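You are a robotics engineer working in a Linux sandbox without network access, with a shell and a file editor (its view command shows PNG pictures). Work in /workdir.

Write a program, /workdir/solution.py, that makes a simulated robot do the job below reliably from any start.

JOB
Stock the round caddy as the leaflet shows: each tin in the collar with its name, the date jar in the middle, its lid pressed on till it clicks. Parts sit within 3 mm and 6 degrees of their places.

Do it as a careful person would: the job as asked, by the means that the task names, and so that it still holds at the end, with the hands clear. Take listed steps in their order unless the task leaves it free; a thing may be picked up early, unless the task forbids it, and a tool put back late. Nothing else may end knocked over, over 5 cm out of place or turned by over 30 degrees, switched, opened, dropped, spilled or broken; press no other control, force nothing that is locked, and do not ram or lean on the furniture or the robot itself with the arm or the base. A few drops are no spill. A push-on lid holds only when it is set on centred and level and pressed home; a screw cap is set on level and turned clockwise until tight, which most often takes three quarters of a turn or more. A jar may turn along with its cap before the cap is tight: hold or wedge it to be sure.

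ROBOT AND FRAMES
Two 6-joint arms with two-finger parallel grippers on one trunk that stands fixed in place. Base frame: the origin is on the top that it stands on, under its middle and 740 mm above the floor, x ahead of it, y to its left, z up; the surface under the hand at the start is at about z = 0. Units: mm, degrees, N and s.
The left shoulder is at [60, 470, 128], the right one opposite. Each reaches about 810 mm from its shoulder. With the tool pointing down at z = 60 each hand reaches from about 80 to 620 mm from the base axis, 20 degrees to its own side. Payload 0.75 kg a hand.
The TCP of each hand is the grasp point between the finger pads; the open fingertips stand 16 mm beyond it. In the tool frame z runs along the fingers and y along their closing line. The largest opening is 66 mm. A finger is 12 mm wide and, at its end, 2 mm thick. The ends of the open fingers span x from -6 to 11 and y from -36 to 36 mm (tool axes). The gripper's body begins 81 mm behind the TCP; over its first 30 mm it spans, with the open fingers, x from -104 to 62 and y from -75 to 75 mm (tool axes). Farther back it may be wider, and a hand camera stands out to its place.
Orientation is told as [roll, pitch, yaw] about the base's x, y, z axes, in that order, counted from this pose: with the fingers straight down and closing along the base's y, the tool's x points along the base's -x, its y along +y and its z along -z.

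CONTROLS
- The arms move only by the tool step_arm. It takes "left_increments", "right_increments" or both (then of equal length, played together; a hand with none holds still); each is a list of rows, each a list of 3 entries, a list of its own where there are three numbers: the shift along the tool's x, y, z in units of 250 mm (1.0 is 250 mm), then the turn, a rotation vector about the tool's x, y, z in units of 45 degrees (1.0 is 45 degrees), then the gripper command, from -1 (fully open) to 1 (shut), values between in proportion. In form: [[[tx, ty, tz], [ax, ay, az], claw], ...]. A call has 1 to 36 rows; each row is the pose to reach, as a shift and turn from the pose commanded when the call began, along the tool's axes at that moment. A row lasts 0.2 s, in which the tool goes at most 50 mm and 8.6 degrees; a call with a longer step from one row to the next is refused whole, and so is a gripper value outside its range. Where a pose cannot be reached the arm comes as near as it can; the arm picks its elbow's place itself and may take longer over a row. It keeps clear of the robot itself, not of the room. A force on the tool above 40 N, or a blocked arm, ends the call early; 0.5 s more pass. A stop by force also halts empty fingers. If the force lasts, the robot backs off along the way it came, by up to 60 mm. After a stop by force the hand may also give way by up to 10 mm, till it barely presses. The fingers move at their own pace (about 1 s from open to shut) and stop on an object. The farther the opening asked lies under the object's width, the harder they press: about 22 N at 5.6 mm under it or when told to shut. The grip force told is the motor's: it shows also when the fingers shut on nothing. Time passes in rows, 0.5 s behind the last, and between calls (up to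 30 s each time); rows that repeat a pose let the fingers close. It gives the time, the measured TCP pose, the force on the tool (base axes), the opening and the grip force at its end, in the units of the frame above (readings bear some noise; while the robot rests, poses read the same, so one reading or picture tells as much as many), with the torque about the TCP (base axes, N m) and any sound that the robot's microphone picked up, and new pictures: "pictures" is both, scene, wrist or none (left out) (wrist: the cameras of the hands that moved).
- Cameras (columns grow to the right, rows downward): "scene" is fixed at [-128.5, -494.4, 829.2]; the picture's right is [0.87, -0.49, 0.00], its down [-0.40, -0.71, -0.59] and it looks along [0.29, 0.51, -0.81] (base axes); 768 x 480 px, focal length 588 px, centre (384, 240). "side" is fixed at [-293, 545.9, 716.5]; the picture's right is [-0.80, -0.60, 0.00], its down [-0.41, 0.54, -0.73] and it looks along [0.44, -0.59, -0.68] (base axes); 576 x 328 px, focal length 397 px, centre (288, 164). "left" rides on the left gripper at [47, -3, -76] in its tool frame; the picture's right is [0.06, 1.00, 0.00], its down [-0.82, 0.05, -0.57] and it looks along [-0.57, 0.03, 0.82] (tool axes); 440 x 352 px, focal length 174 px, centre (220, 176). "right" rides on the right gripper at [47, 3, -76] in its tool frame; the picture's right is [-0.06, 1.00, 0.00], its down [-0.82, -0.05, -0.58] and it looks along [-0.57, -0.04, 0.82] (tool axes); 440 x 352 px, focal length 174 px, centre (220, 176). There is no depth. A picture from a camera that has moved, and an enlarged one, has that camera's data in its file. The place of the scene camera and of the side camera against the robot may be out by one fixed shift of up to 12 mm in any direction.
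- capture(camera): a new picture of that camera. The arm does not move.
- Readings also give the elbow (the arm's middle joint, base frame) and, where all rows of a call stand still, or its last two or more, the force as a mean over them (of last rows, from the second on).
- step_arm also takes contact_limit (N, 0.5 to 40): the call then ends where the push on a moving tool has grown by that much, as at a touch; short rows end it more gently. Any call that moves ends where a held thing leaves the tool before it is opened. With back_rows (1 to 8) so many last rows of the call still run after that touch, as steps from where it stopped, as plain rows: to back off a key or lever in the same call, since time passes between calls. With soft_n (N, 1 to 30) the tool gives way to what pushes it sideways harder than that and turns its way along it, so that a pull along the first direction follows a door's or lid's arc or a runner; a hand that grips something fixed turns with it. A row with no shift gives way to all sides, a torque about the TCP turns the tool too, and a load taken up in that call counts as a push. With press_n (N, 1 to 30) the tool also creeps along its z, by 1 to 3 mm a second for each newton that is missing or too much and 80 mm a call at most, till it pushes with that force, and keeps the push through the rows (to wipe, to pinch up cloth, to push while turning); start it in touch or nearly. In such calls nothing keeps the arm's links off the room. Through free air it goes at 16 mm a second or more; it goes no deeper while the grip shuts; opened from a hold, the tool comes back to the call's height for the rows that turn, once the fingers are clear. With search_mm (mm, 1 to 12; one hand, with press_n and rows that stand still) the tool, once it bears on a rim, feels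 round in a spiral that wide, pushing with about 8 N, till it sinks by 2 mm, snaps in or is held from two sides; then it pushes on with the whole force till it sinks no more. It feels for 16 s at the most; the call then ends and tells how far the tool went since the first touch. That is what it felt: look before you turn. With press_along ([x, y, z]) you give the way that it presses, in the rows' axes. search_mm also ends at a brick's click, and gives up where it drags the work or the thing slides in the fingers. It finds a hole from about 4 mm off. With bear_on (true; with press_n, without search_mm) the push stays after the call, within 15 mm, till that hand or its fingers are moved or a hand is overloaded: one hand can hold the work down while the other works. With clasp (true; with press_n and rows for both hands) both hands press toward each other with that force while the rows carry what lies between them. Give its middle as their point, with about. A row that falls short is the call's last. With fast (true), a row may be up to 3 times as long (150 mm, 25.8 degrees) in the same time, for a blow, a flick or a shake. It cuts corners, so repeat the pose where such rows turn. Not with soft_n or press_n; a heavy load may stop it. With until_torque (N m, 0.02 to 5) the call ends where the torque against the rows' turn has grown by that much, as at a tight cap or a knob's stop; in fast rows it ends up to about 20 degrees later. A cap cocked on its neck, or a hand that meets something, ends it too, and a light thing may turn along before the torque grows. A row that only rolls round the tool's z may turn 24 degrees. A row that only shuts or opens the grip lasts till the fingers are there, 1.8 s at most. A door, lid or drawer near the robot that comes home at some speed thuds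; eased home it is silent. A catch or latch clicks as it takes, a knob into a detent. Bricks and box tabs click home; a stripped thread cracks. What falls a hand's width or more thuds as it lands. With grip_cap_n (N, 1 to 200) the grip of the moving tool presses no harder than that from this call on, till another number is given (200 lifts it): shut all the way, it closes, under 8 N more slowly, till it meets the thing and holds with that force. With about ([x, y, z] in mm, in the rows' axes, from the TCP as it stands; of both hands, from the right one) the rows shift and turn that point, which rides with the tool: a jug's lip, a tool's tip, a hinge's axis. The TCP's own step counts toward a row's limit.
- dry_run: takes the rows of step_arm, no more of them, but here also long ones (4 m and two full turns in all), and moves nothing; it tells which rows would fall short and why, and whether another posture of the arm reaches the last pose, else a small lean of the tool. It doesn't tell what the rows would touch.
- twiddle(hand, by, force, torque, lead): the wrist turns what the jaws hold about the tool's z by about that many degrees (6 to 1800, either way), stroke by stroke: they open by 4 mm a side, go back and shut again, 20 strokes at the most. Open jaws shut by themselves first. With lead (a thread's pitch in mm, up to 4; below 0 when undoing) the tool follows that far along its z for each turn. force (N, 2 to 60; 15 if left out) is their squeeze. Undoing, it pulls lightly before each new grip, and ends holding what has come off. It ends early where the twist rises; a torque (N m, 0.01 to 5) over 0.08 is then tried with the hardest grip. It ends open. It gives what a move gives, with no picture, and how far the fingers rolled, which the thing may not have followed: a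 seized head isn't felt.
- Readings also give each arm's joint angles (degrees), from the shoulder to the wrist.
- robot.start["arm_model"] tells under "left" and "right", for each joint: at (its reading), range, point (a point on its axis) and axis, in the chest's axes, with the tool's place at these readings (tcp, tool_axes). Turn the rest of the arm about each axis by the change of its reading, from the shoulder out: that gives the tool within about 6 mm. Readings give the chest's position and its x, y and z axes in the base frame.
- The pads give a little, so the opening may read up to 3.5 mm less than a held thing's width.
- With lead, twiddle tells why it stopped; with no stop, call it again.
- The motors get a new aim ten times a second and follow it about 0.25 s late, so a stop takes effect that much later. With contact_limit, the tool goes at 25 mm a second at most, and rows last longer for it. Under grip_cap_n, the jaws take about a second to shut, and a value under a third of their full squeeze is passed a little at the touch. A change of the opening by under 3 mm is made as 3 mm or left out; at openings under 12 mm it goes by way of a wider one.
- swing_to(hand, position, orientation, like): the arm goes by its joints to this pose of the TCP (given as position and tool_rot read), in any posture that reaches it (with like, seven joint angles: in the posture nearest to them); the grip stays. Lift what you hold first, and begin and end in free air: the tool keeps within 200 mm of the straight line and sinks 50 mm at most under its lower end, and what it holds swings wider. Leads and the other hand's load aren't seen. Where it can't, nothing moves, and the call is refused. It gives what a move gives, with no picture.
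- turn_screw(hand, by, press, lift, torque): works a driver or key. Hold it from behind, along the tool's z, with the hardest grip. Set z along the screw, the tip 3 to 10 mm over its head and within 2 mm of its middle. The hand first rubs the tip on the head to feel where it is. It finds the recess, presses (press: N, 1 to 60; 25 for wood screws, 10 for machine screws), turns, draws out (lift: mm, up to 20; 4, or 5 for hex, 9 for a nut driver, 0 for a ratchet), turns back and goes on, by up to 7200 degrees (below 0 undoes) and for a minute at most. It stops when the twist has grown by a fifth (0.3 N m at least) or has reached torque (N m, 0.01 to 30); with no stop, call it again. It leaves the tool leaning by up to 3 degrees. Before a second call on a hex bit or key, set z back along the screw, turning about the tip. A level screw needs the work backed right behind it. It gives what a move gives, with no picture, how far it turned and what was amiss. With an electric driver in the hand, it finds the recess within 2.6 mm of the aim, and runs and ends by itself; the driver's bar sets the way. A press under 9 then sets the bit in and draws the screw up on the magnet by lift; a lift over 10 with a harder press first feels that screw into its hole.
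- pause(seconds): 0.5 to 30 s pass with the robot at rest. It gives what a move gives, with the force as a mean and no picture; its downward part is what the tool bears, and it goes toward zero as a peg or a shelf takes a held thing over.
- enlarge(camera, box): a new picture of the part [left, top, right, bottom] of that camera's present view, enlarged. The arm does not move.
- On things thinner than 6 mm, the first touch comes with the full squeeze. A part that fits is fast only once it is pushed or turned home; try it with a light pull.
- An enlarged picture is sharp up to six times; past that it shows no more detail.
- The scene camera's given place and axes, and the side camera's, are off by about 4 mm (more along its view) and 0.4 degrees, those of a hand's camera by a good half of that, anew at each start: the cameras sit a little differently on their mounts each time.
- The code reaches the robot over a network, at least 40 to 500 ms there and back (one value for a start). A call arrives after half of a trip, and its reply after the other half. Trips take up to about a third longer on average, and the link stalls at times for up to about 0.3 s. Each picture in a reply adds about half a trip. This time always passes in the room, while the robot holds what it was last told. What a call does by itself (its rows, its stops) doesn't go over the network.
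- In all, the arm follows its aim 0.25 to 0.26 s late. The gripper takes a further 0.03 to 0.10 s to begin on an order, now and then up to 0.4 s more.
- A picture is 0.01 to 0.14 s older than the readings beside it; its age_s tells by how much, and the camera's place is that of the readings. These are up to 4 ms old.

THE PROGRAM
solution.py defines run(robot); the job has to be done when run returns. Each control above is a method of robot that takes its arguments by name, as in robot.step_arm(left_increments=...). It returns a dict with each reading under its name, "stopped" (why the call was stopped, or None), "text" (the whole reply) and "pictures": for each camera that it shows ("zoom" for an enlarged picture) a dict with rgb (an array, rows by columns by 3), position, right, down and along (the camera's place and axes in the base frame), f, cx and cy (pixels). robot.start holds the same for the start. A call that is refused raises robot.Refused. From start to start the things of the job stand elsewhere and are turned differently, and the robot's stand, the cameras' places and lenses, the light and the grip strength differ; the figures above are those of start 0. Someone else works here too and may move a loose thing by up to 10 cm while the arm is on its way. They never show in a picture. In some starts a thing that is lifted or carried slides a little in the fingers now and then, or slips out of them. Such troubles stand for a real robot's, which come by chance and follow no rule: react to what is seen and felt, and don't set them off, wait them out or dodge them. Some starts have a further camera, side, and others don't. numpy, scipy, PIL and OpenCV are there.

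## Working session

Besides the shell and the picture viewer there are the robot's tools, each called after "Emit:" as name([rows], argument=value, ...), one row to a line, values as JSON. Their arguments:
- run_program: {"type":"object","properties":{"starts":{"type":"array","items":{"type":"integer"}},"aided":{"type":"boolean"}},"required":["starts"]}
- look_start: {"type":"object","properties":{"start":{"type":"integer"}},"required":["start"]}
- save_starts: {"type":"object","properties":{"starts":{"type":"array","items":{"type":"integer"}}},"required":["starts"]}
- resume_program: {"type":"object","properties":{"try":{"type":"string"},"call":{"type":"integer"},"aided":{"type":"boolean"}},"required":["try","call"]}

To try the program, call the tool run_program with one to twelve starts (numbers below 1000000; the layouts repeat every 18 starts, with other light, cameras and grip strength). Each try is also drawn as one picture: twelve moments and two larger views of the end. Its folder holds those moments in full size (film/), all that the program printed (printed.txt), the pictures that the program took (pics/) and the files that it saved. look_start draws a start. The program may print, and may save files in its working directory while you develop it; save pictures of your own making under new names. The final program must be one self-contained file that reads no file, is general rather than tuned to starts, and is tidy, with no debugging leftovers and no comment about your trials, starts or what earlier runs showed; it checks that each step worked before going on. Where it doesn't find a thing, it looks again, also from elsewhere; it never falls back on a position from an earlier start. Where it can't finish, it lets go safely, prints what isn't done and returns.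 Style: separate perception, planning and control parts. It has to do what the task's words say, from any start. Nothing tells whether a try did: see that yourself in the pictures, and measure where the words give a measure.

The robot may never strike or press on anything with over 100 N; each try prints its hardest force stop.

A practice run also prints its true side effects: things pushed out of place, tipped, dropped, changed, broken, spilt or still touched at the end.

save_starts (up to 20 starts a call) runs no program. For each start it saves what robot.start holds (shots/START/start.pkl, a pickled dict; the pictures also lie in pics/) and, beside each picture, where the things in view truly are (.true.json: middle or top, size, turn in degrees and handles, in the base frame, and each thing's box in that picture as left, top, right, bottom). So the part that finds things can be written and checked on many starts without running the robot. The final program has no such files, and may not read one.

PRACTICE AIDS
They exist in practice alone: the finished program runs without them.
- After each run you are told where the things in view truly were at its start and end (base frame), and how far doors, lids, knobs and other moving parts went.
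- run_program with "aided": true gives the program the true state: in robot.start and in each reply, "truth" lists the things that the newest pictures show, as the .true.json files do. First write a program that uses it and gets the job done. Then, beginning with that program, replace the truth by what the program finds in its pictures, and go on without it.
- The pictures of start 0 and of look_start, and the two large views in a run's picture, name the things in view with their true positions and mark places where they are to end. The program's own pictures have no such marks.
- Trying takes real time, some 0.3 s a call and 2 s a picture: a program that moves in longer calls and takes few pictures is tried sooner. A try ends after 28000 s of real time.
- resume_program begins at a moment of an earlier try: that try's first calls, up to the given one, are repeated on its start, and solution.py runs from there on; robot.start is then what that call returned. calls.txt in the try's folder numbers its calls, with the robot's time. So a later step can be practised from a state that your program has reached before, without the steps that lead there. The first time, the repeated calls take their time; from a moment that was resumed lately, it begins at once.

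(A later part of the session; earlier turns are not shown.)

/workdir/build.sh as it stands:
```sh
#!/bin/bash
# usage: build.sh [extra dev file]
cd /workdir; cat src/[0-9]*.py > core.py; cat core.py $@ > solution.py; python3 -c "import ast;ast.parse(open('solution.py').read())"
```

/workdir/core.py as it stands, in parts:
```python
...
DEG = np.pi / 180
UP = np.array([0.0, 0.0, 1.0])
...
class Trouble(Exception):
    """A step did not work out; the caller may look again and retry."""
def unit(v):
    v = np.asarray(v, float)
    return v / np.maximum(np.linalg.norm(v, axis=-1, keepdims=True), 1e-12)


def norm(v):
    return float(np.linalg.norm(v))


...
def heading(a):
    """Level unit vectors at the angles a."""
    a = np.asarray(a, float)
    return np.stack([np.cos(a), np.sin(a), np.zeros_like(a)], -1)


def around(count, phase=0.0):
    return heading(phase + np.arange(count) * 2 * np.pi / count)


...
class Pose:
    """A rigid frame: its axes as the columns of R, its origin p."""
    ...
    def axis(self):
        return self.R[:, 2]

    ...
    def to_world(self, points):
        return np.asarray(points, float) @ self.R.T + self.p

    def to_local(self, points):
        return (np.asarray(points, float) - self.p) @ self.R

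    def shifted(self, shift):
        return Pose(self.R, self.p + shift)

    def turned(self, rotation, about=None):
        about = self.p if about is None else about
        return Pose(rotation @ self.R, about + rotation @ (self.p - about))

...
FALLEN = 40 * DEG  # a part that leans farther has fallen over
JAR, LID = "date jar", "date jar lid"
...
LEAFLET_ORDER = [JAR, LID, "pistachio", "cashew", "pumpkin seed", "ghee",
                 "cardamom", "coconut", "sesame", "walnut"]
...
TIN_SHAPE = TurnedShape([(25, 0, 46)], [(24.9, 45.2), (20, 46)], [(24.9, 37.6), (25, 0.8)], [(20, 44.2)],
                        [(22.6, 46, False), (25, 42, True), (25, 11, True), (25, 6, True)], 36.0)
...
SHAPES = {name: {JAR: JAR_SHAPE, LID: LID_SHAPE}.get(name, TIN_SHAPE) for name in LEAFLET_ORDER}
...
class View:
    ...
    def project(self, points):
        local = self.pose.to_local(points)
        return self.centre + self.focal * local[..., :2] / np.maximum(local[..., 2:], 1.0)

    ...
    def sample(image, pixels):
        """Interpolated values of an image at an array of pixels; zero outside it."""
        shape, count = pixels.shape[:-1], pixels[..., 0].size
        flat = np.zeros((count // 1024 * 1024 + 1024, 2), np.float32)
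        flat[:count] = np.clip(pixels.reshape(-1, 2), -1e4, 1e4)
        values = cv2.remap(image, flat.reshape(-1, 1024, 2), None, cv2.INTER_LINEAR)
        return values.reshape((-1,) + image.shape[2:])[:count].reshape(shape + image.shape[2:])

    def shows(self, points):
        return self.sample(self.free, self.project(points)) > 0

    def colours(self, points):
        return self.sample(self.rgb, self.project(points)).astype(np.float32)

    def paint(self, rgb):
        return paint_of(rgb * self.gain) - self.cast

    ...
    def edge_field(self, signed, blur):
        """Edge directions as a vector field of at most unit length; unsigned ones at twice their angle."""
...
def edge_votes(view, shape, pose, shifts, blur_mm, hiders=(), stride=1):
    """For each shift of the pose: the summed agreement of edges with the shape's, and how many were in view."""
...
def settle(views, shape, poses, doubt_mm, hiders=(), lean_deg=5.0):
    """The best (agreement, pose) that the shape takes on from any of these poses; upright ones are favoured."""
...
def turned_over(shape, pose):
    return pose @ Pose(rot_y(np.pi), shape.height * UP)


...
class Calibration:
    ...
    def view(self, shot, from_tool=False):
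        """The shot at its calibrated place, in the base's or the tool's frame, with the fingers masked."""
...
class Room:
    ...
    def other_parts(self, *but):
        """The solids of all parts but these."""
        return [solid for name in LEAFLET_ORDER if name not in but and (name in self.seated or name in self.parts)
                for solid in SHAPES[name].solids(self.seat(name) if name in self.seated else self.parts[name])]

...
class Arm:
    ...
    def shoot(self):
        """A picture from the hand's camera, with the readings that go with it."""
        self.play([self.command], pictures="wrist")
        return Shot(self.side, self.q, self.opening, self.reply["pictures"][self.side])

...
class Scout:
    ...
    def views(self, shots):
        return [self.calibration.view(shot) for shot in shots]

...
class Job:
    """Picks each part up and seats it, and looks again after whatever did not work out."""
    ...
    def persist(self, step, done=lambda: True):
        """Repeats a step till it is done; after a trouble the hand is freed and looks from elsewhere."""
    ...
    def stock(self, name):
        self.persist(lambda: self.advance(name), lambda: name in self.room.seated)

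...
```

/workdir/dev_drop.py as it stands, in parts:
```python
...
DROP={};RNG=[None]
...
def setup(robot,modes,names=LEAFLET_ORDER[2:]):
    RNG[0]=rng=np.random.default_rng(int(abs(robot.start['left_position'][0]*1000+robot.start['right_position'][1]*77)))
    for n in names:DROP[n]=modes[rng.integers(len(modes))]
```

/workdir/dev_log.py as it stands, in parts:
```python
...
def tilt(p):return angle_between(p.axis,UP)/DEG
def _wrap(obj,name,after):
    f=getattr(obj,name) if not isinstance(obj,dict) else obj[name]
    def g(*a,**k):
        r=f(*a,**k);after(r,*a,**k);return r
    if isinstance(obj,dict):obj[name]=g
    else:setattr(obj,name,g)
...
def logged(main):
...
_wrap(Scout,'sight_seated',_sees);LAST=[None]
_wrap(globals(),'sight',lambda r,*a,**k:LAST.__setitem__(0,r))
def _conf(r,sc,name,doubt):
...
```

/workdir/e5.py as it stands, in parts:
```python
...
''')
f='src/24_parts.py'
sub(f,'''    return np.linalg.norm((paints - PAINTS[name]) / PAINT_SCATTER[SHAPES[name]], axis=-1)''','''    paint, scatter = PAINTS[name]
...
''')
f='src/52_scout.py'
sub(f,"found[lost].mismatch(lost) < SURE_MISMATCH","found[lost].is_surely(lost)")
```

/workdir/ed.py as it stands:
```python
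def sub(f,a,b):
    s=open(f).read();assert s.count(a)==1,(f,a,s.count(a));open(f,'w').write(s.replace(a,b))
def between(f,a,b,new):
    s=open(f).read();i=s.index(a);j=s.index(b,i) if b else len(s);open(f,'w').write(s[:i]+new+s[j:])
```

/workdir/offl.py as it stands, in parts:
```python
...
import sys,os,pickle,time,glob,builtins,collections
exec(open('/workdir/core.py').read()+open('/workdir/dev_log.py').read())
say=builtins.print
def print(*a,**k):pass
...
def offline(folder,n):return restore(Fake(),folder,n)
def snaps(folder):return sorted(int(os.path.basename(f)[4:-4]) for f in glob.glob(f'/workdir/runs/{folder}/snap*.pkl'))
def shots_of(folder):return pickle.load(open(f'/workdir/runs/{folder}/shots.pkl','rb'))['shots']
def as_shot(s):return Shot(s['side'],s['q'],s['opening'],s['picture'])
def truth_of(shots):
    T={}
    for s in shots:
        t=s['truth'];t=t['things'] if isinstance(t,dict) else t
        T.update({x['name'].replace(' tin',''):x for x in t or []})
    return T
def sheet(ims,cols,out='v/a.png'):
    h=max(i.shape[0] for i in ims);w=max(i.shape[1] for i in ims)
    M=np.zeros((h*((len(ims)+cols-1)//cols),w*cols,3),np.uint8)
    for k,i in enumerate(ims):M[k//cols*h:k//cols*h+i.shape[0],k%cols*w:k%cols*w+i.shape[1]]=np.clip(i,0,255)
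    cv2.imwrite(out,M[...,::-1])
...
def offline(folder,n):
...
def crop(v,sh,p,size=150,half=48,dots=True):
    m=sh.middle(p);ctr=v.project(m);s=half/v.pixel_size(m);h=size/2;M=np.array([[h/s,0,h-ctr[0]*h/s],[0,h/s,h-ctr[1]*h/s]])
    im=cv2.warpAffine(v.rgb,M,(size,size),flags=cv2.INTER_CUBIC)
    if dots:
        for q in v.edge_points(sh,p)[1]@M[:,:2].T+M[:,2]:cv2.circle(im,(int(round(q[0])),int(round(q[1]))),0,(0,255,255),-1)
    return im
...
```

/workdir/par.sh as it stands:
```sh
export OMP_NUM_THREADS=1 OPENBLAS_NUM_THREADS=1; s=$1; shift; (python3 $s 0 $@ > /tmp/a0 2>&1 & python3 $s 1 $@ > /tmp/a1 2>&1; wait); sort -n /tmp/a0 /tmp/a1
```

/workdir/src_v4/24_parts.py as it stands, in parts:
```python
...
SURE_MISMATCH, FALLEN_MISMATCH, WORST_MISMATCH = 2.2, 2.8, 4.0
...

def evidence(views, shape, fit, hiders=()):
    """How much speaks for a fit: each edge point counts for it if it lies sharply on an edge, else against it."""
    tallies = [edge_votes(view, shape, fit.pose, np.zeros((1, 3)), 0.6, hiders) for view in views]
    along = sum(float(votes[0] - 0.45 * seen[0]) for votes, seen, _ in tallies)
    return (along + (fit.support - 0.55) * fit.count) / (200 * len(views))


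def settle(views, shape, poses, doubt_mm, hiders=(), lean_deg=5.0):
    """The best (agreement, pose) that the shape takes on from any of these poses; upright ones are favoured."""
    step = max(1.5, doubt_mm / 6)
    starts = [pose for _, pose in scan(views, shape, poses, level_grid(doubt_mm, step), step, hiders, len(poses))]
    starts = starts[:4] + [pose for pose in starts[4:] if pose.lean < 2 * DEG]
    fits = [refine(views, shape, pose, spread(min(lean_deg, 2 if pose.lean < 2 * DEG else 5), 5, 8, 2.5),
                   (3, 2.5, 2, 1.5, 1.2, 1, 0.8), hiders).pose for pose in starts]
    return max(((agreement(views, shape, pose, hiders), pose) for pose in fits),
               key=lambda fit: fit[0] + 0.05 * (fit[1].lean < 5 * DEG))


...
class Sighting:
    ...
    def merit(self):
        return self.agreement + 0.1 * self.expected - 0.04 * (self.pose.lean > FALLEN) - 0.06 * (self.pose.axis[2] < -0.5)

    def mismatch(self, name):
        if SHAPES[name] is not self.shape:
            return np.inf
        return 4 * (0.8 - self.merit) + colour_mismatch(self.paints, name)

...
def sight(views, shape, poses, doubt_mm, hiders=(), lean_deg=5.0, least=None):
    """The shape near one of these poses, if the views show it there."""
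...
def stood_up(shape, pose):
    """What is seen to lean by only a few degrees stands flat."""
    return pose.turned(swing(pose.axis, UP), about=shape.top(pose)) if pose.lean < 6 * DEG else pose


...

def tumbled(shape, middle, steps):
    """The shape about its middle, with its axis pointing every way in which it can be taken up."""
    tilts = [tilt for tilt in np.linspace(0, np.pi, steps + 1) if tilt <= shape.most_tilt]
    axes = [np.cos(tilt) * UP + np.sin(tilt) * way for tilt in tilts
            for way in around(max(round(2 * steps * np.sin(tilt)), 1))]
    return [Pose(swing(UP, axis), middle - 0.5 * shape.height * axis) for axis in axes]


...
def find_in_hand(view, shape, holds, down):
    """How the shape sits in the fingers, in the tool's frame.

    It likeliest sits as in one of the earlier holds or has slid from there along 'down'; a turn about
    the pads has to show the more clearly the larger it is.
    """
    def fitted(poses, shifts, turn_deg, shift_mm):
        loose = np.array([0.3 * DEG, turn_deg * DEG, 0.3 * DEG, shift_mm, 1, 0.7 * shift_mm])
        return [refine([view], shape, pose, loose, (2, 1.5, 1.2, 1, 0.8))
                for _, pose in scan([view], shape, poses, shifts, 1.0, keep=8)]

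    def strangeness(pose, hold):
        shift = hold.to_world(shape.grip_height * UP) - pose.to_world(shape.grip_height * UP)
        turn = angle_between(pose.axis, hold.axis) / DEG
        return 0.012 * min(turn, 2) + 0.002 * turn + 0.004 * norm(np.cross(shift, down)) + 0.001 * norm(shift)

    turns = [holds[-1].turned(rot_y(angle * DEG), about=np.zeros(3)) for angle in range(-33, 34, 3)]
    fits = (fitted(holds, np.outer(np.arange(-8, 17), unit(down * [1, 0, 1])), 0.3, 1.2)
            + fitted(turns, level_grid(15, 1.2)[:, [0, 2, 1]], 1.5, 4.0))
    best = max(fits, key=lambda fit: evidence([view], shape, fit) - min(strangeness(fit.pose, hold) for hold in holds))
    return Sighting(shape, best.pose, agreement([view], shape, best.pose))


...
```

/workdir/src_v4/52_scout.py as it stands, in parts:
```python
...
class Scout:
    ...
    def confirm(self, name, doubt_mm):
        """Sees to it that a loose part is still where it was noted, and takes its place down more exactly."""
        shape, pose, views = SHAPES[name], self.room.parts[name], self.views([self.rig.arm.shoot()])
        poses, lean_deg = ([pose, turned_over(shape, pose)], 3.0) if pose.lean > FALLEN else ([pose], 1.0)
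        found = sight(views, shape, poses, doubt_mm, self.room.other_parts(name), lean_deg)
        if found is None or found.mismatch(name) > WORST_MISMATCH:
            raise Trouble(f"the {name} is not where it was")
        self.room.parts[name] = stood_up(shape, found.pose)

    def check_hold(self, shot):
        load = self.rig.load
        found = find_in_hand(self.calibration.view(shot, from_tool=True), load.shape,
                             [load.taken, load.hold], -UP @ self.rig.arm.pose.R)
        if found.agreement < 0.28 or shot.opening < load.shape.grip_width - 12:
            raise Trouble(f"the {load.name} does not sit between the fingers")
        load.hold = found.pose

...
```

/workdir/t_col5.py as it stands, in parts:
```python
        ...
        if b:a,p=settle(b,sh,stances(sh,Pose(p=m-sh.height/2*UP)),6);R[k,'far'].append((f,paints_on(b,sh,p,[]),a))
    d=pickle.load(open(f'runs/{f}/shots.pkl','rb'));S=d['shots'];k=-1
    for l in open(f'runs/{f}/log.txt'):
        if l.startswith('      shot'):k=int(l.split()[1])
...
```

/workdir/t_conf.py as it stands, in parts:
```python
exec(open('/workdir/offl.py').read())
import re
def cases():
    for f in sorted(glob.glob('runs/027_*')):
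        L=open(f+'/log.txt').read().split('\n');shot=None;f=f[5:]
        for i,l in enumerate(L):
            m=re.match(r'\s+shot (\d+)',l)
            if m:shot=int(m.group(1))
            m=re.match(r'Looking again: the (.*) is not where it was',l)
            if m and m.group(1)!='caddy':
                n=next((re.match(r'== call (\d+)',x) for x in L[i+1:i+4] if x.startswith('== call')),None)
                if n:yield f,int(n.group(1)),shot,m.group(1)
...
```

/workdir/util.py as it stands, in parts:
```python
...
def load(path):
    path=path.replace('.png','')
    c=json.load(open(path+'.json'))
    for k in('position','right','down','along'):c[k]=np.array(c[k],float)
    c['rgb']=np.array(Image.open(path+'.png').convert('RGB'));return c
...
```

View /workdir/v/a.png

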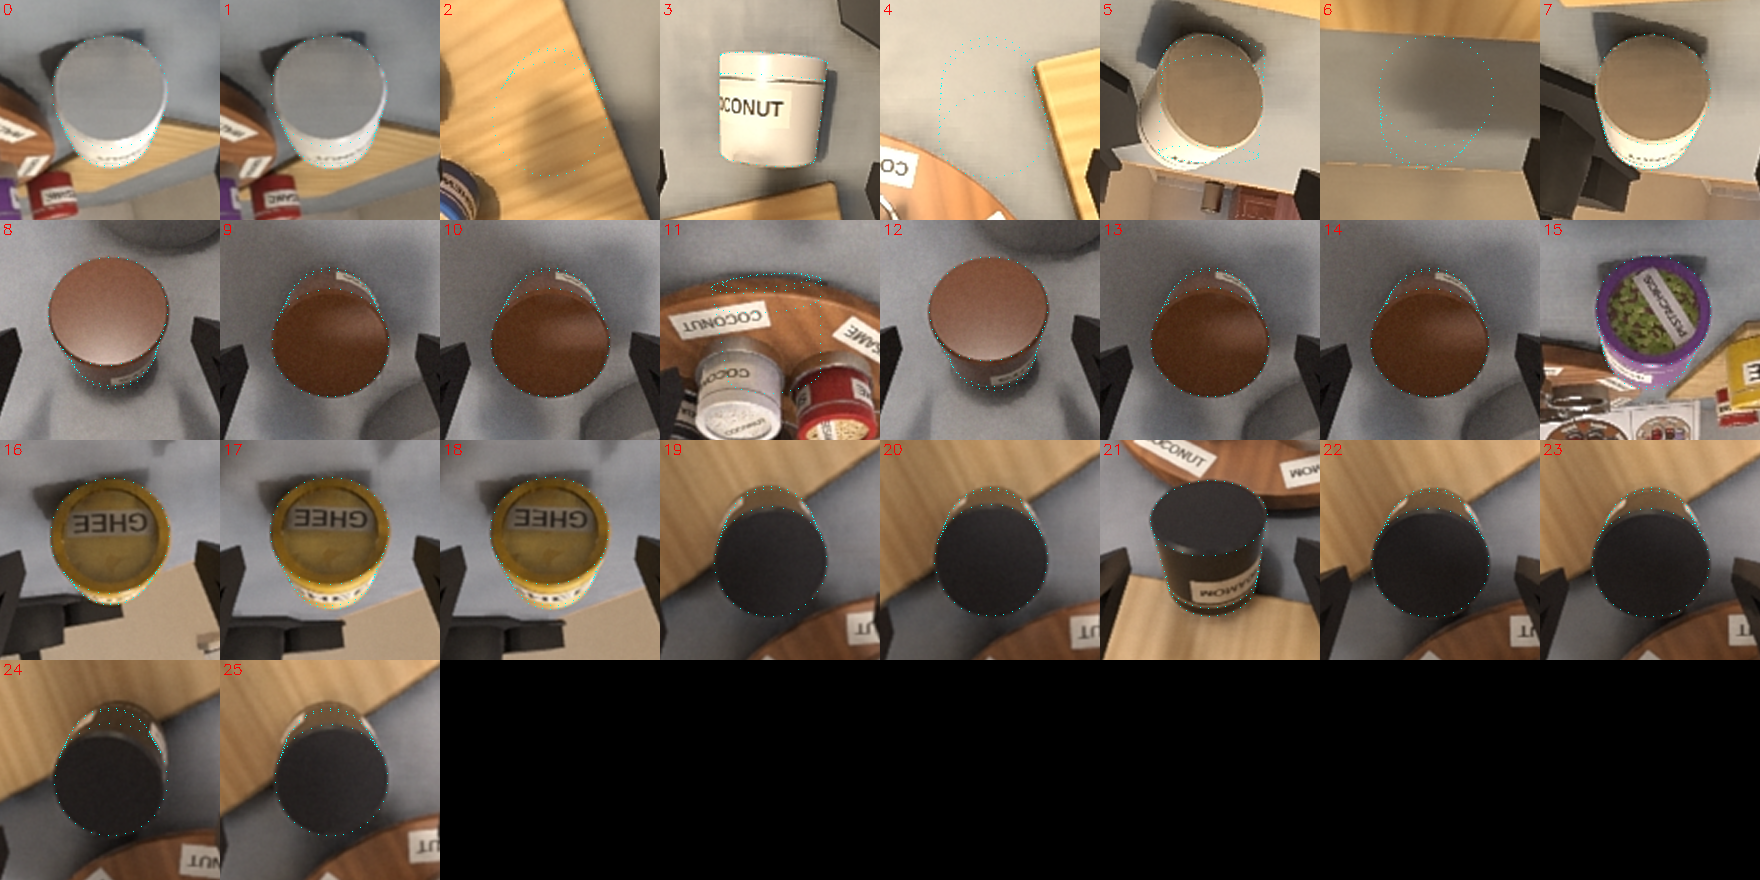

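```bash
cd /workdir; cat > t_end.py <<'E'
exec(open('/workdir/offl.py').read())
import re
from t_conf import cases
def ev(v,sh,p):
    a,b,_=edge_votes(v[0],sh,p,np.zeros((1,3)),0.6);return float(a[0]-0.45*b[0])
def texture(v,sh,p):
    e=p.to_local(v.pose.p);z=sh.height if e[2]>sh.height/2 else 0
    pts=p.to_world(np.vstack([r*around(3*r) for r in(4,8,12,16)])+z*UP);pts=pts[v.shows(pts)]
    c=v.paint(v.colours(pts))[:,2]
    return abs(unit(e-z*UP)[2]),np.linalg.norm(v.sample(v.edge_field(False,1.0),v.project(pts)),axis=1).mean(),np.percentile(np.abs(np.diff(c)),90)
R=[]
def one(tag,name,v,p):
    sh=TIN_SHAPE;o=[]
    for q in(p,turned_over(sh,p)):
        a,q=settle(v,sh,[q],3,(),1.0);o+=[a,ev(v,sh,q)]
    R.append((tag,name,*o,*texture(v[0],sh,p)))
if sys.argv[1]=='0':
  SH={}
  for k,(f,n,shot,name) in enumerate(cases()):
    if k in(2,4,5,6,11):continue
    job=offline(f,n);S=SH.setdefault(f,None) or shots_of(f);SH[f]=S;sh=TIN_SHAPE
    pose=job.room.parts[name];v=job.scout.views([as_shot(S[shot])]);pose=settle(v,sh,[pose],9,(),3.0)[1]
    one('case%d'%k,name,v,pose);say(*[x if isinstance(x,str) else round(x,2) for x in R[-1]])
  R=[]
for f in sorted(glob.glob('runs/02[1347]_*'))[int(sys.argv[1])::2]:
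    f=f[5:]
    if not os.path.exists(f'runs/{f}/shots.pkl'):continue
    D=pickle.load(open(f'runs/{f}/shots.pkl','rb'));S=D['shots'];job=offline(f,snaps(f)[0]);shot=0
    for l in open(f'runs/{f}/log.txt'):
        m=re.match(r'\s+shot (\d+)',l)
        if m:shot=int(m.group(1))
        m=re.match(r'\s+confirmed (.*) \[',l)
        if m and SHAPES[m.group(1)] is TIN_SHAPE:
            e=[e for e in D['events'] if e[0]=='part' and e[1]==shot]
            if not e:continue
            p=Pose(*e[0][3:]);job.rig.calibration.state=S[shot]['cal']
            x=truth_of(S[:shot+1]).get(m.group(1))
            if p.lean>FALLEN or (x and x['tilt']>40):continue
            one(f+' %d'%shot,m.group(1),job.scout.views([as_shot(S[shot])]),p)
pickle.dump(R,open('/tmp/end%s.pkl'%sys.argv[1],'wb'))
E
sed -i "s/^exec(open('\/workdir\/offl.py').read())/exec(open('\/workdir\/offl.py').read())/" t_conf.py; bash par.sh t_end.py; python3 - <<'E'
import pickle,numpy as np
R=pickle.load(open('/tmp/end0.pkl','rb'))+pickle.load(open('/tmp/end1.pkl','rb'))
for n in sorted({r[1] for r in R}):
    A=np.array([r[2:] for r in R if r[1]==n]);q=lambda x:np.percentile(x,[0,3,50]).round(2)
    print(n,len(A),'agree',q(A[:,0]),'ev diff',q(A[:,1]-A[:,3]),'edge',q(A[:,5]),'diff',q(A[:,6]))
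E
```

```text
case0 coconut 0.44 10.82 0.56 21.85 0.94 0.05 0.02
case1 coconut 0.44 11.52 0.56 22.34 0.93 0.04 0.02
case10 walnut 0.43 10.52 0.65 32.71 0.89 0.26 0.1
case12 walnut 0.63 30.85 0.5 20.45 0.84 0.17 0.05
case13 walnut 0.45 13.39 0.67 34.06 0.89 0.26 0.1
case14 walnut 0.46 14.24 0.67 34.11 0.88 0.26 0.11
case15 pistachio 0.71 49.91 0.72 41.23 0.9 0.54 0.44
case16 ghee 0.69 37.11 0.67 32.63 0.95 0.43 0.38
case17 ghee 0.68 47.12 0.69 37.13 0.87 0.46 0.45
case18 ghee 0.68 46.8 0.69 37.47 0.87 0.47 0.38
case19 cardamom 0.41 6.66 0.55 20.99 0.95 0.14 0.05
case20 cardamom 0.49 16.64 0.63 29.61 0.94 0.14 0.06
case21 cardamom 0.65 34.16 0.43 11.8 0.6 0.09 0.03
case22 cardamom 0.43 10.52 0.59 25.48 0.91 0.14 0.06
case23 cardamom 0.43 10.12 0.57 23.59 0.91 0.14 0.06
case24 cardamom 0.41 7.11 0.5 15.62 0.95 0.13 0.05
case25 cardamom 0.44 11.19 0.56 23.2 0.94 0.13 0.05
case3 coconut 0.47 12.01 0.43 6.7 0.09 0.47 0.03
case7 coconut 0.52 23.74 0.66 34.84 0.87 0.15 0.04
case8 walnut 0.63 30.65 0.48 17.81 0.87 0.2 0.05
case9 walnut 0.45 12.5 0.66 33.11 0.91 0.27 0.09
cardamom 63 agree [0.5  0.57 0.67] ev diff [ 1.13  4.83 12.33] edge [0.43 0.43 0.5 ] diff [0.29 0.31 0.45]
cashew 64 agree [0.71 0.72 0.75] ev diff [ 8.22  8.75 14.7 ] edge [0.44 0.45 0.49] diff [0.2  0.22 0.33]
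coconut 58 agree [0.57 0.58 0.68] ev diff [-3.07  0.96 10.44] edge [0.31 0.31 0.36] diff [0.13 0.14 0.21]
ghee 58 agree [0.63 0.65 0.68] ev diff [ 5.81  6.82 13.78] edge [0.46 0.48 0.52] diff [0.19 0.22 0.46]
pistachio 69 agree [0.71 0.71 0.74] ev diff [ 6.98  7.51 14.33] edge [0.46 0.47 0.5 ] diff [0.32 0.32 0.47]
pumpkin seed 66 agree [0.66 0.69 0.73] ev diff [ 9.29  9.62 19.77] edge [0.43 0.49 0.54] diff [0.33 0.35 0.44]
sesame 56 agree [0.7  0.71 0.75] ev diff [ 7.9   8.78 14.97] edge [0.45 0.46 0.49] diff [0.2  0.22 0.34]
walnut 62 agree [0.53 0.61 0.66] ev diff [ 2.19  4.06 12.91] edge [0.49 0.5  0.57] diff [0.3  0.31 0.43]
```

```bash
cd /workdir; python3 - <<'E'
from ed import *
f='src/24_parts.py'
between(f,'def evidence(','def settle(','''def evidence(views, shape, pose, hiders=()):
    """How much speaks for a pose: each edge point in view counts for it if it lies on an edge, else against it."""
    tallies = [edge_votes(view, shape, pose, np.zeros((1, 3)), 0.6, hiders) for view in views]
    return sum(float(votes[0] - 0.45 * seen[0]) for votes, seen, _ in tallies) / (200 * len(views))


''')
sub(f,'''    turns = [holds[-1].turned(''','''    def merit(fit):
        sharpness = (fit.support - 0.55) * fit.count / 200
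        return evidence([view], shape, fit.pose) + sharpness - min(strangeness(fit.pose, hold) for hold in holds)

    turns = [holds[-1].turned(''')
sub(f,'''    best = max(fits, key=lambda fit: evidence([view], shape, fit) - min(strangeness(fit.pose, hold) for hold in holds))
''','''    best = max(fits, key=merit)
''')
sub(f,'''def tumbled(''','''def sight_again(views, name, pose, doubt_mm, hiders):
    """A part near the pose that was noted for it, though it may turn out to lie the other way round."""
    shape, fallen = SHAPES[name], pose.lean > FALLEN
    poses = [pose, turned_over(shape, pose)] if fallen or shape is TIN_SHAPE else [pose]
    lean_deg, least = (3.0, 0.4) if fallen else (1.0, None)
    found = max(filter(None, (sight(views, shape, [pose], doubt_mm, hiders, lean_deg, least) for pose in poses)),
                key=lambda found: evidence(views, shape, found.pose, hiders) + 0.028 * (found.pose.lean < FALLEN),
                default=None)
    return found if found and (found.pose.lean > FALLEN or found.mismatch(name) < WORST_MISMATCH) else None


def tumbled(''')
f='src/52_scout.py'
between(f,'''        shape, pose, views = SHAPES[name], self.room.parts[name], self.views([self.rig.arm.shoot()])''','    def check_hold','''        room, views = self.room, self.views([self.rig.arm.shoot()])
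        found = sight_again(views, name, room.parts[name], doubt_mm, room.other_parts(name))
        if not found:
            raise Trouble(f"the {name} is not where it was")
        room.parts[name] = stood_up(found.shape, found.pose)

''')
sub('dev_log.py',"_wrap(globals(),'sight',lambda","_wrap(globals(),'sight_again',lambda")
E
cat ed.py; ./build.sh; cat > t_conf2.py <<'E'
exec(open('/workdir/offl.py').read())
import re
from t_conf import cases
if sys.argv[1]=='0':
  SH={}
  for k,(f,n,shot,name) in enumerate(cases()):
    job=offline(f,n);S=SH.setdefault(f,None) or shots_of(f);SH[f]=S
    pose=job.room.parts[name];v=job.scout.views([as_shot(S[shot])]);r=sight_again(v,name,pose,9,job.room.other_parts(name))
    say(k,name,'true',truth_of(S[:shot+1])[name]['tilt'],'noted %.0f'%tilt(pose),r and ('%.0f'%tilt(r.pose),'flip' if r.pose.axis@pose.axis<0 else ''))
bad=n=0
for f in sorted(glob.glob('runs/02[1347]_*'))[int(sys.argv[1])::2]:
    f=f[5:]
    if not os.path.exists(f'runs/{f}/shots.pkl'):continue
    D=pickle.load(open(f'runs/{f}/shots.pkl','rb'));S=D['shots'];job=offline(f,snaps(f)[0]);shot=0
    for l in open(f'runs/{f}/log.txt'):
        m=re.match(r'\s+shot (\d+)',l)
        if m:shot=int(m.group(1))
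        m=re.match(r'\s+confirmed (.*) \[',l)
        if m:
            name=m.group(1);e=[e for e in D['events'] if e[0]=='part' and e[1]==shot]
            if not e:continue
            p=Pose(*e[0][3:]);job.rig.calibration.state=S[shot]['cal'];n+=1
            r=sight_again(job.scout.views([as_shot(S[shot])]),name,p.shifted([3,-2,1]),9,[])
            if not r or r.pose.axis@p.axis<0:say(100,f,shot,name,'noted %.0f'%tilt(p),'true',truth_of(S[:shot+1]).get(name,{}).get('tilt'),r and tilt(r.pose))
say(999,n)
E
bash par.sh t_conf2.py
```

```text
def sub(f,a,b):
    s=open(f).read();assert s.count(a)==1,(f,a,s.count(a));open(f,'w').write(s.replace(a,b))
def between(f,a,b,new):
    s=open(f).read();i=s.index(a);j=s.index(b,i) if b else len(s);open(f,'w').write(s[:i]+new+s[j:])
0 coconut true 90 noted 89 ('90', 'flip')
1 coconut true 90 noted 87 ('90', 'flip')
2 cashew true 0 noted 0 None
3 coconut true 90 noted 91 ('91', '')
4 coconut true 90 noted 57 None
5 coconut true 90 noted 170 None
6 coconut true 90 noted 92 None
7 coconut true 90 noted 90 ('89', 'flip')
8 walnut true 180 noted 177 ('177', '')
9 walnut true 180 noted 0 ('179', 'flip')
10 walnut true 180 noted 0 ('180', 'flip')
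11 walnut true 180 noted 115 None
12 walnut true 180 noted 179 ('178', '')
13 walnut true 180 noted 0 ('180', 'flip')
14 walnut true 180 noted 0 ('180', 'flip')
15 pistachio true 90 noted 90 ('90', '')
16 ghee true 90 noted 91 ('87', 'flip')
17 ghee true 90 noted 92 ('92', '')
18 ghee true 90 noted 92 ('92', '')
19 cardamom true 160 noted 17 ('163', 'flip')
20 cardamom true 160 noted 20 ('160', 'flip')
21 cardamom true 160 noted 161 ('161', '')
22 cardamom true 160 noted 22 ('159', 'flip')
23 cardamom true 160 noted 21 ('159', 'flip')
24 cardamom true 160 noted 20 ('160', 'flip')
25 cardamom true 160 noted 17 ('163', 'flip')
100 027_start19 123 coconut noted 89 true 90 91.2451838408773
100 027_start19 130 coconut noted 87 true 90 91.95312691190539
100 027_start19 82 pumpkin seed noted 90 true 90 87.71910732442073
100 027_start24 141 walnut noted 0 true 180 179.69926574144827
100 027_start24 162 walnut noted 0 true 180 179.451789141635
100 027_start24 196 walnut noted 0 true 180 179.68592018491483
100 027_start24 203 walnut noted 0 true 180 179.81408584701478
100 027_start26 205 cardamom noted 22 true 160 158.12949098220884
100 027_start26 212 cardamom noted 21 true 160 158.84698481753622
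999 322
999 345
```

```bash
cd /workdir; python3 - <<'E'
from ed import *
f='src/24_parts.py'
between(f,'def sight_again(','def tumbled(','''def sight_again(view, name, pose, doubt_mm, hiders):
    """A part near the pose that was noted for it, though it may turn out to lie the other way round."""
    def merit(found):
        top_in_view = max(found.pose.axis @ unit(view.pose.p - found.middle), 0)
        return evidence([view], shape, found.pose, hiders) + 0.032 * top_in_view

    shape, fallen = SHAPES[name], pose.lean > FALLEN
    poses = [pose, turned_over(shape, pose)] if fallen or shape is TIN_SHAPE else [pose]
    lean_deg, least = (3.0, 0.4) if fallen else (1.0, None)
    sightings = [sight([view], shape, [start], doubt_mm, hiders, lean_deg, least) for start in poses]
    found = max(filter(None, sightings), key=merit, default=None)
    return found if found and (found.pose.lean > FALLEN or found.mismatch(name) < WORST_MISMATCH) else None


''')
f='src/52_scout.py'
sub(f,'''        room, views = self.room, self.views([self.rig.arm.shoot()])
        found = sight_again(views, name''','''        room, view = self.room, self.calibration.view(self.rig.arm.shoot())
        found = sight_again(view, name''')
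E
./build.sh; sed -i 's/r=sight_again(v,/r=sight_again(v[0],/; s/job.scout.views(\[as_shot(S\[shot\])\]),name,p.sh/job.scout.views([as_shot(S[shot])])[0],name,p.sh/' t_conf2.py; bash par.sh t_conf2.py
```

```text
0 coconut true 90 noted 89 ('90', 'flip')
1 coconut true 90 noted 87 ('90', 'flip')
2 cashew true 0 noted 0 None
3 coconut true 90 noted 91 ('91', '')
4 coconut true 90 noted 57 None
5 coconut true 90 noted 170 None
6 coconut true 90 noted 92 None
7 coconut true 90 noted 90 ('89', 'flip')
8 walnut true 180 noted 177 ('177', '')
9 walnut true 180 noted 0 ('179', 'flip')
10 walnut true 180 noted 0 ('180', 'flip')
11 walnut true 180 noted 115 None
12 walnut true 180 noted 179 ('178', '')
13 walnut true 180 noted 0 ('180', 'flip')
14 walnut true 180 noted 0 ('180', 'flip')
15 pistachio true 90 noted 90 ('90', '')
16 ghee true 90 noted 91 ('90', '')
17 ghee true 90 noted 92 ('92', '')
18 ghee true 90 noted 92 ('92', '')
19 cardamom true 160 noted 17 ('163', 'flip')
20 cardamom true 160 noted 20 ('160', 'flip')
21 cardamom true 160 noted 161 ('161', '')
22 cardamom true 160 noted 22 ('159', 'flip')
23 cardamom true 160 noted 21 ('159', 'flip')
24 cardamom true 160 noted 20 ('160', 'flip')
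25 cardamom true 160 noted 17 ('163', 'flip')
100 027_start19 123 coconut noted 89 true 90 91.2451838408773
100 027_start19 130 coconut noted 87 true 90 91.95312691190539
100 027_start19 82 pumpkin seed noted 90 true 90 87.71910732442073
100 027_start21 198 coconut noted 90 true 90 91.2690229518183
100 027_start24 141 walnut noted 0 true 180 179.69926574144827
100 027_start24 162 walnut noted 0 true 180 179.451789141635
100 027_start24 196 walnut noted 0 true 180 179.68592018491483
100 027_start24 203 walnut noted 0 true 180 179.81408584701478
100 027_start26 205 cardamom noted 22 true 160 158.12949098220884
100 027_start26 212 cardamom noted 21 true 160 158.84698481753622
999 322
999 345
```

```bash
cd /workdir; cat > t_x.py <<'E'
exec(open('/workdir/offl.py').read())
ims=[]
for f,shot,name in (('027_start19',82,'pumpkin seed'),('027_start19',83,'pumpkin seed'),('027_start19',123,'coconut'),('027_start21',198,'coconut')):
    D=pickle.load(open(f'runs/{f}/shots.pkl','rb'));S=D['shots'];job=offline(f,snaps(f)[0]);job.rig.calibration.state=S[shot]['cal']
    e=[e for e in D['events'] if e[0]=='part' and e[1]==shot];p=Pose(*e[0][3:]);v=job.scout.views([as_shot(S[shot])]);sh=TIN_SHAPE
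    for q in(p,turned_over(sh,p)):
        r=sight(v,sh,[q.shifted([3,-2,1])],9,[],3.0,0.1);say(f,shot,'%.2f %.3f %.2f'%(r.agreement,evidence(v,sh,r.pose),r.pose.axis@unit(v[0].pose.p-r.middle)));ims.append(crop(v[0],sh,r.pose,size=300,half=45))
sheet(ims,4)
E
python3 t_x.py
```

```text
027_start19 82 0.53 0.104 -0.30
027_start19 82 0.50 0.106 0.34
027_start19 83 0.58 0.134 -0.41
027_start19 83 0.48 0.087 0.42
027_start19 123 0.53 0.106 -0.46
027_start19 123 0.51 0.121 0.46
027_start21 198 0.48 0.059 -0.07
027_start21 198 0.47 0.059 0.05
```

View /workdir/v/a.png

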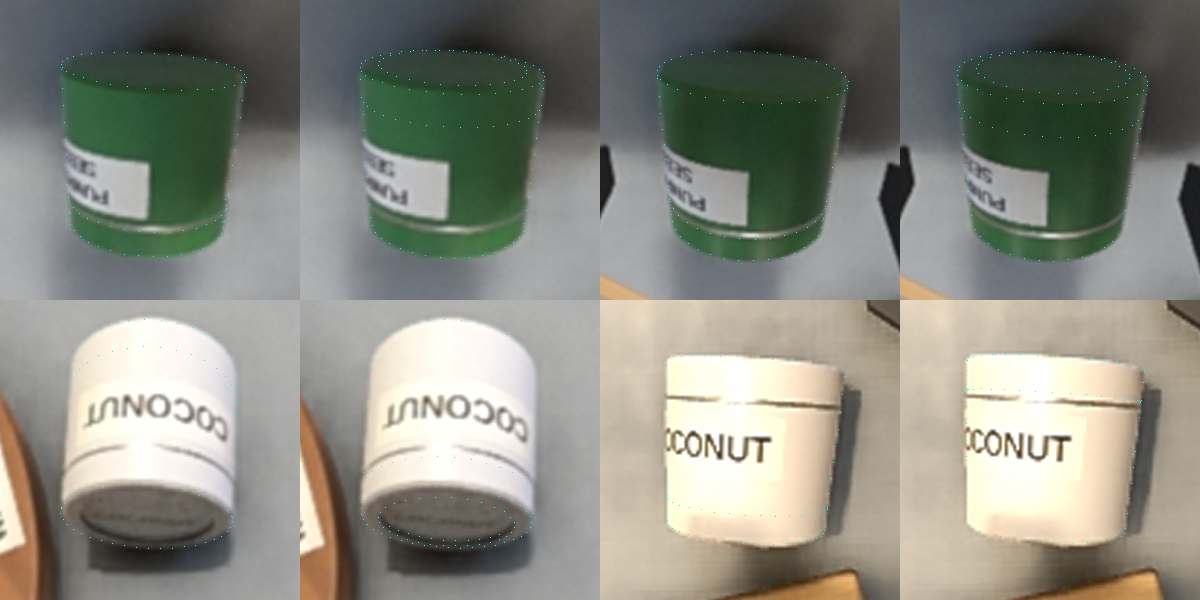

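```bash
cd /workdir; grep -l "MOVED round caddy" runs/*/log.txt; python3 - <<'E'
import pickle
for s in (0,1,2):
    print(pickle.load(open(f'shots/{s}/start.pkl','rb'))['left_position'])
import glob
for f in sorted(glob.glob('runs/02[1-7]_*/shots.pkl')):
    d=pickle.load(open(f,'rb'))['start'];print(f[5:16],d['left_position'],d['right_position'])
E
```

```text
[285.1, 55.2, 273.3]
[318.6, 155.1, 280.2]
[312.7, 167.0, 247.0]
021_start36 [343.8, 84.1, 217.2] [336.4, -249.0, 244.5]
021_start37 [324.9, 141.1, 217.6] [324.5, -140.9, 217.9]
021_start38 [356.1, 220.2, 218.3] [343.9, -85.1, 216.7]
021_start39 [341.7, 93.8, 217.9] [391.3, -286.5, 219.4]
021_start40 [371.7, 193.4, 218.4] [311.5, -168.5, 284.5]
021_start41 [323.0, 145.8, 219.4] [322.7, -145.9, 219.1]
021_start42 [335.9, 114.0, 217.4] [394.1, -251.7, 218.3]
021_start43 [344.4, 83.0, 216.5] [335.8, -293.8, 293.3]
021_start44 [339.3, 101.1, 217.6] [315.5, -162.1, 255.2]
021_start45 [347.7, 68.0, 217.5] [333.9, -251.6, 277.0]
021_start46 [323.7, 144.7, 218.2] [366.7, -201.9, 218.3]
021_start47 [345.9, 76.5, 215.9] [280.4, -216.5, 308.3]
023_start48 [272.1, 226.5, 325.7] [352.7, -34.3, 215.8]
023_start49 [298.0, 191.9, 285.5] [396.7, -470.4, 283.0]
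024_start18 [347.0, 70.1, 217.0] [273.1, -225.8, 325.6]
024_start19 [329.7, 130.4, 217.3] [367.7, -199.7, 218.0]
024_start21 [335.0, 114.9, 218.0] [346.5, -235.4, 263.6]
024_start24 [351.2, 47.4, 216.0] [381.7, -276.7, 219.0]
024_start26 [333.9, 117.5, 218.1] [304.9, -181.4, 271.1]
024_start29 [349.4, 55.8, 216.0] [362.2, -209.4, 218.3]
024_start31 [292.7, 199.9, 291.7] [397.0, -470.4, 289.1]
024_start34 [320.5, 151.5, 217.9] [337.6, -106.7, 217.5]
026_start52 [319.9, 153.7, 284.5] [327.7, -133.8, 217.8]
026_start54 [349.3, 58.4, 216.7] [366.2, -202.9, 218.1]
026_start56 [368.4, 198.9, 218.1] [333.8, -118.9, 238.1]
026_start57 [338.0, 106.8, 242.8] [356.3, -219.2, 219.2]
026_start58 [323.5, 145.8, 218.1] [334.2, -115.9, 217.1]
026_start59 [337.6, 107.6, 218.5] [268.9, -108.7, 271.9]
026_start60 [345.2, 81.1, 216.6] [285.9, -210.2, 288.2]
026_start61 [346.6, 75.1, 216.4] [314.8, -275.8, 291.2]
026_start62 [346.4, 74.2, 217.4] [371.8, -192.0, 218.5]
026_start63 [341.8, 93.2, 217.8] [288.5, -204.8, 313.6]
026_start64 [329.1, 130.3, 217.8] [316.5, -159.8, 280.7]
026_start65 [337.5, 108.0, 217.3] [313.6, -165.5, 260.2]
027_start18 [347.0, 70.1, 217.0] [273.1, -225.8, 325.6]
027_start19 [329.7, 130.4, 217.3] [367.7, -199.7, 218.0]
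027_start21 [335.0, 114.9, 218.0] [346.5, -235.4, 263.6]
027_start24 [351.2, 47.4, 216.0] [381.7, -276.7, 219.0]
027_start26 [333.9, 117.5, 218.1] [304.9, -181.4, 271.1]
027_start29 [349.4, 55.8, 216.0] [362.2, -209.4, 218.3]
```

```bash
cd /workdir; cat > dev_f.py <<'E'
MODES={(343.8,84.1):'jar',(324.9,141.1):'lid',(356.1,220.2):'both',(341.7,93.8):'caddy',(371.7,193.4):'caddy',(335.9,114.0):'caddy',(344.4,83.0):'blind',(339.3,101.1):'blind'}
def main(robot):
    setup(robot,['x'],[]);rng=RNG[0];mode=MODES.get(tuple(robot.start['left_position'][:2]),'tins');print('MODE',mode)
    if mode=='tins':
        for k in rng.choice(8,3,replace=False):DROP[LEAFLET_ORDER[2+k]]=['tilt','tilt','tilt late'][rng.integers(3)]
    if mode=='jar':DROP[JAR]='tilt';DROP[LID]='x late'
    if mode=='lid':DROP[LID]='tilt';DROP[JAR]='x late'
    if mode=='both':DROP[LID]='tilt late';DROP[JAR]='x'
    if mode=='blind':
        _f=find_caddy;globals()['find_caddy']=lambda view,doubt=0:_f(view,doubt) if doubt else None
    job=Job(robot);Job.TRIES=10
    if mode=='caddy':
        when={LEAFLET_ORDER[k]:w for k,w in zip(rng.choice(10,3,replace=False),('pick_up','seat_load','pick_up'))}
        def hook(w):
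            f=getattr(job,w)
            def g(*a):
                if when.get(HELD[0])==w:
                    del when[HELD[0]];d=np.r_[rng.uniform(25,90)*heading(rng.uniform(0,7))[:2],rng.uniform(-12,12)*DEG]
                    job.rig.calibration.state[24:27]+=d;print('DROPPED caddy belief',d)
                return f(*a)
            setattr(job,w,g)
        hook('pick_up');hook('seat_load')
    job.persist(job.survey)
    for n in LEAFLET_ORDER:
        try:job.stock(n)
        except Trouble as t:
            print('GAVE UP',n,t)
            try:job.persist(job.withdraw)
            except Trouble as t:print('STUCK',t);break
    job.persist(job.scout.inspect);job.persist(job.withdraw);print('END pending',job.pending)
run=logged(main)
E
./build.sh dev_log.py dev_drop.py dev_f.py
```

```text
(no output)
```

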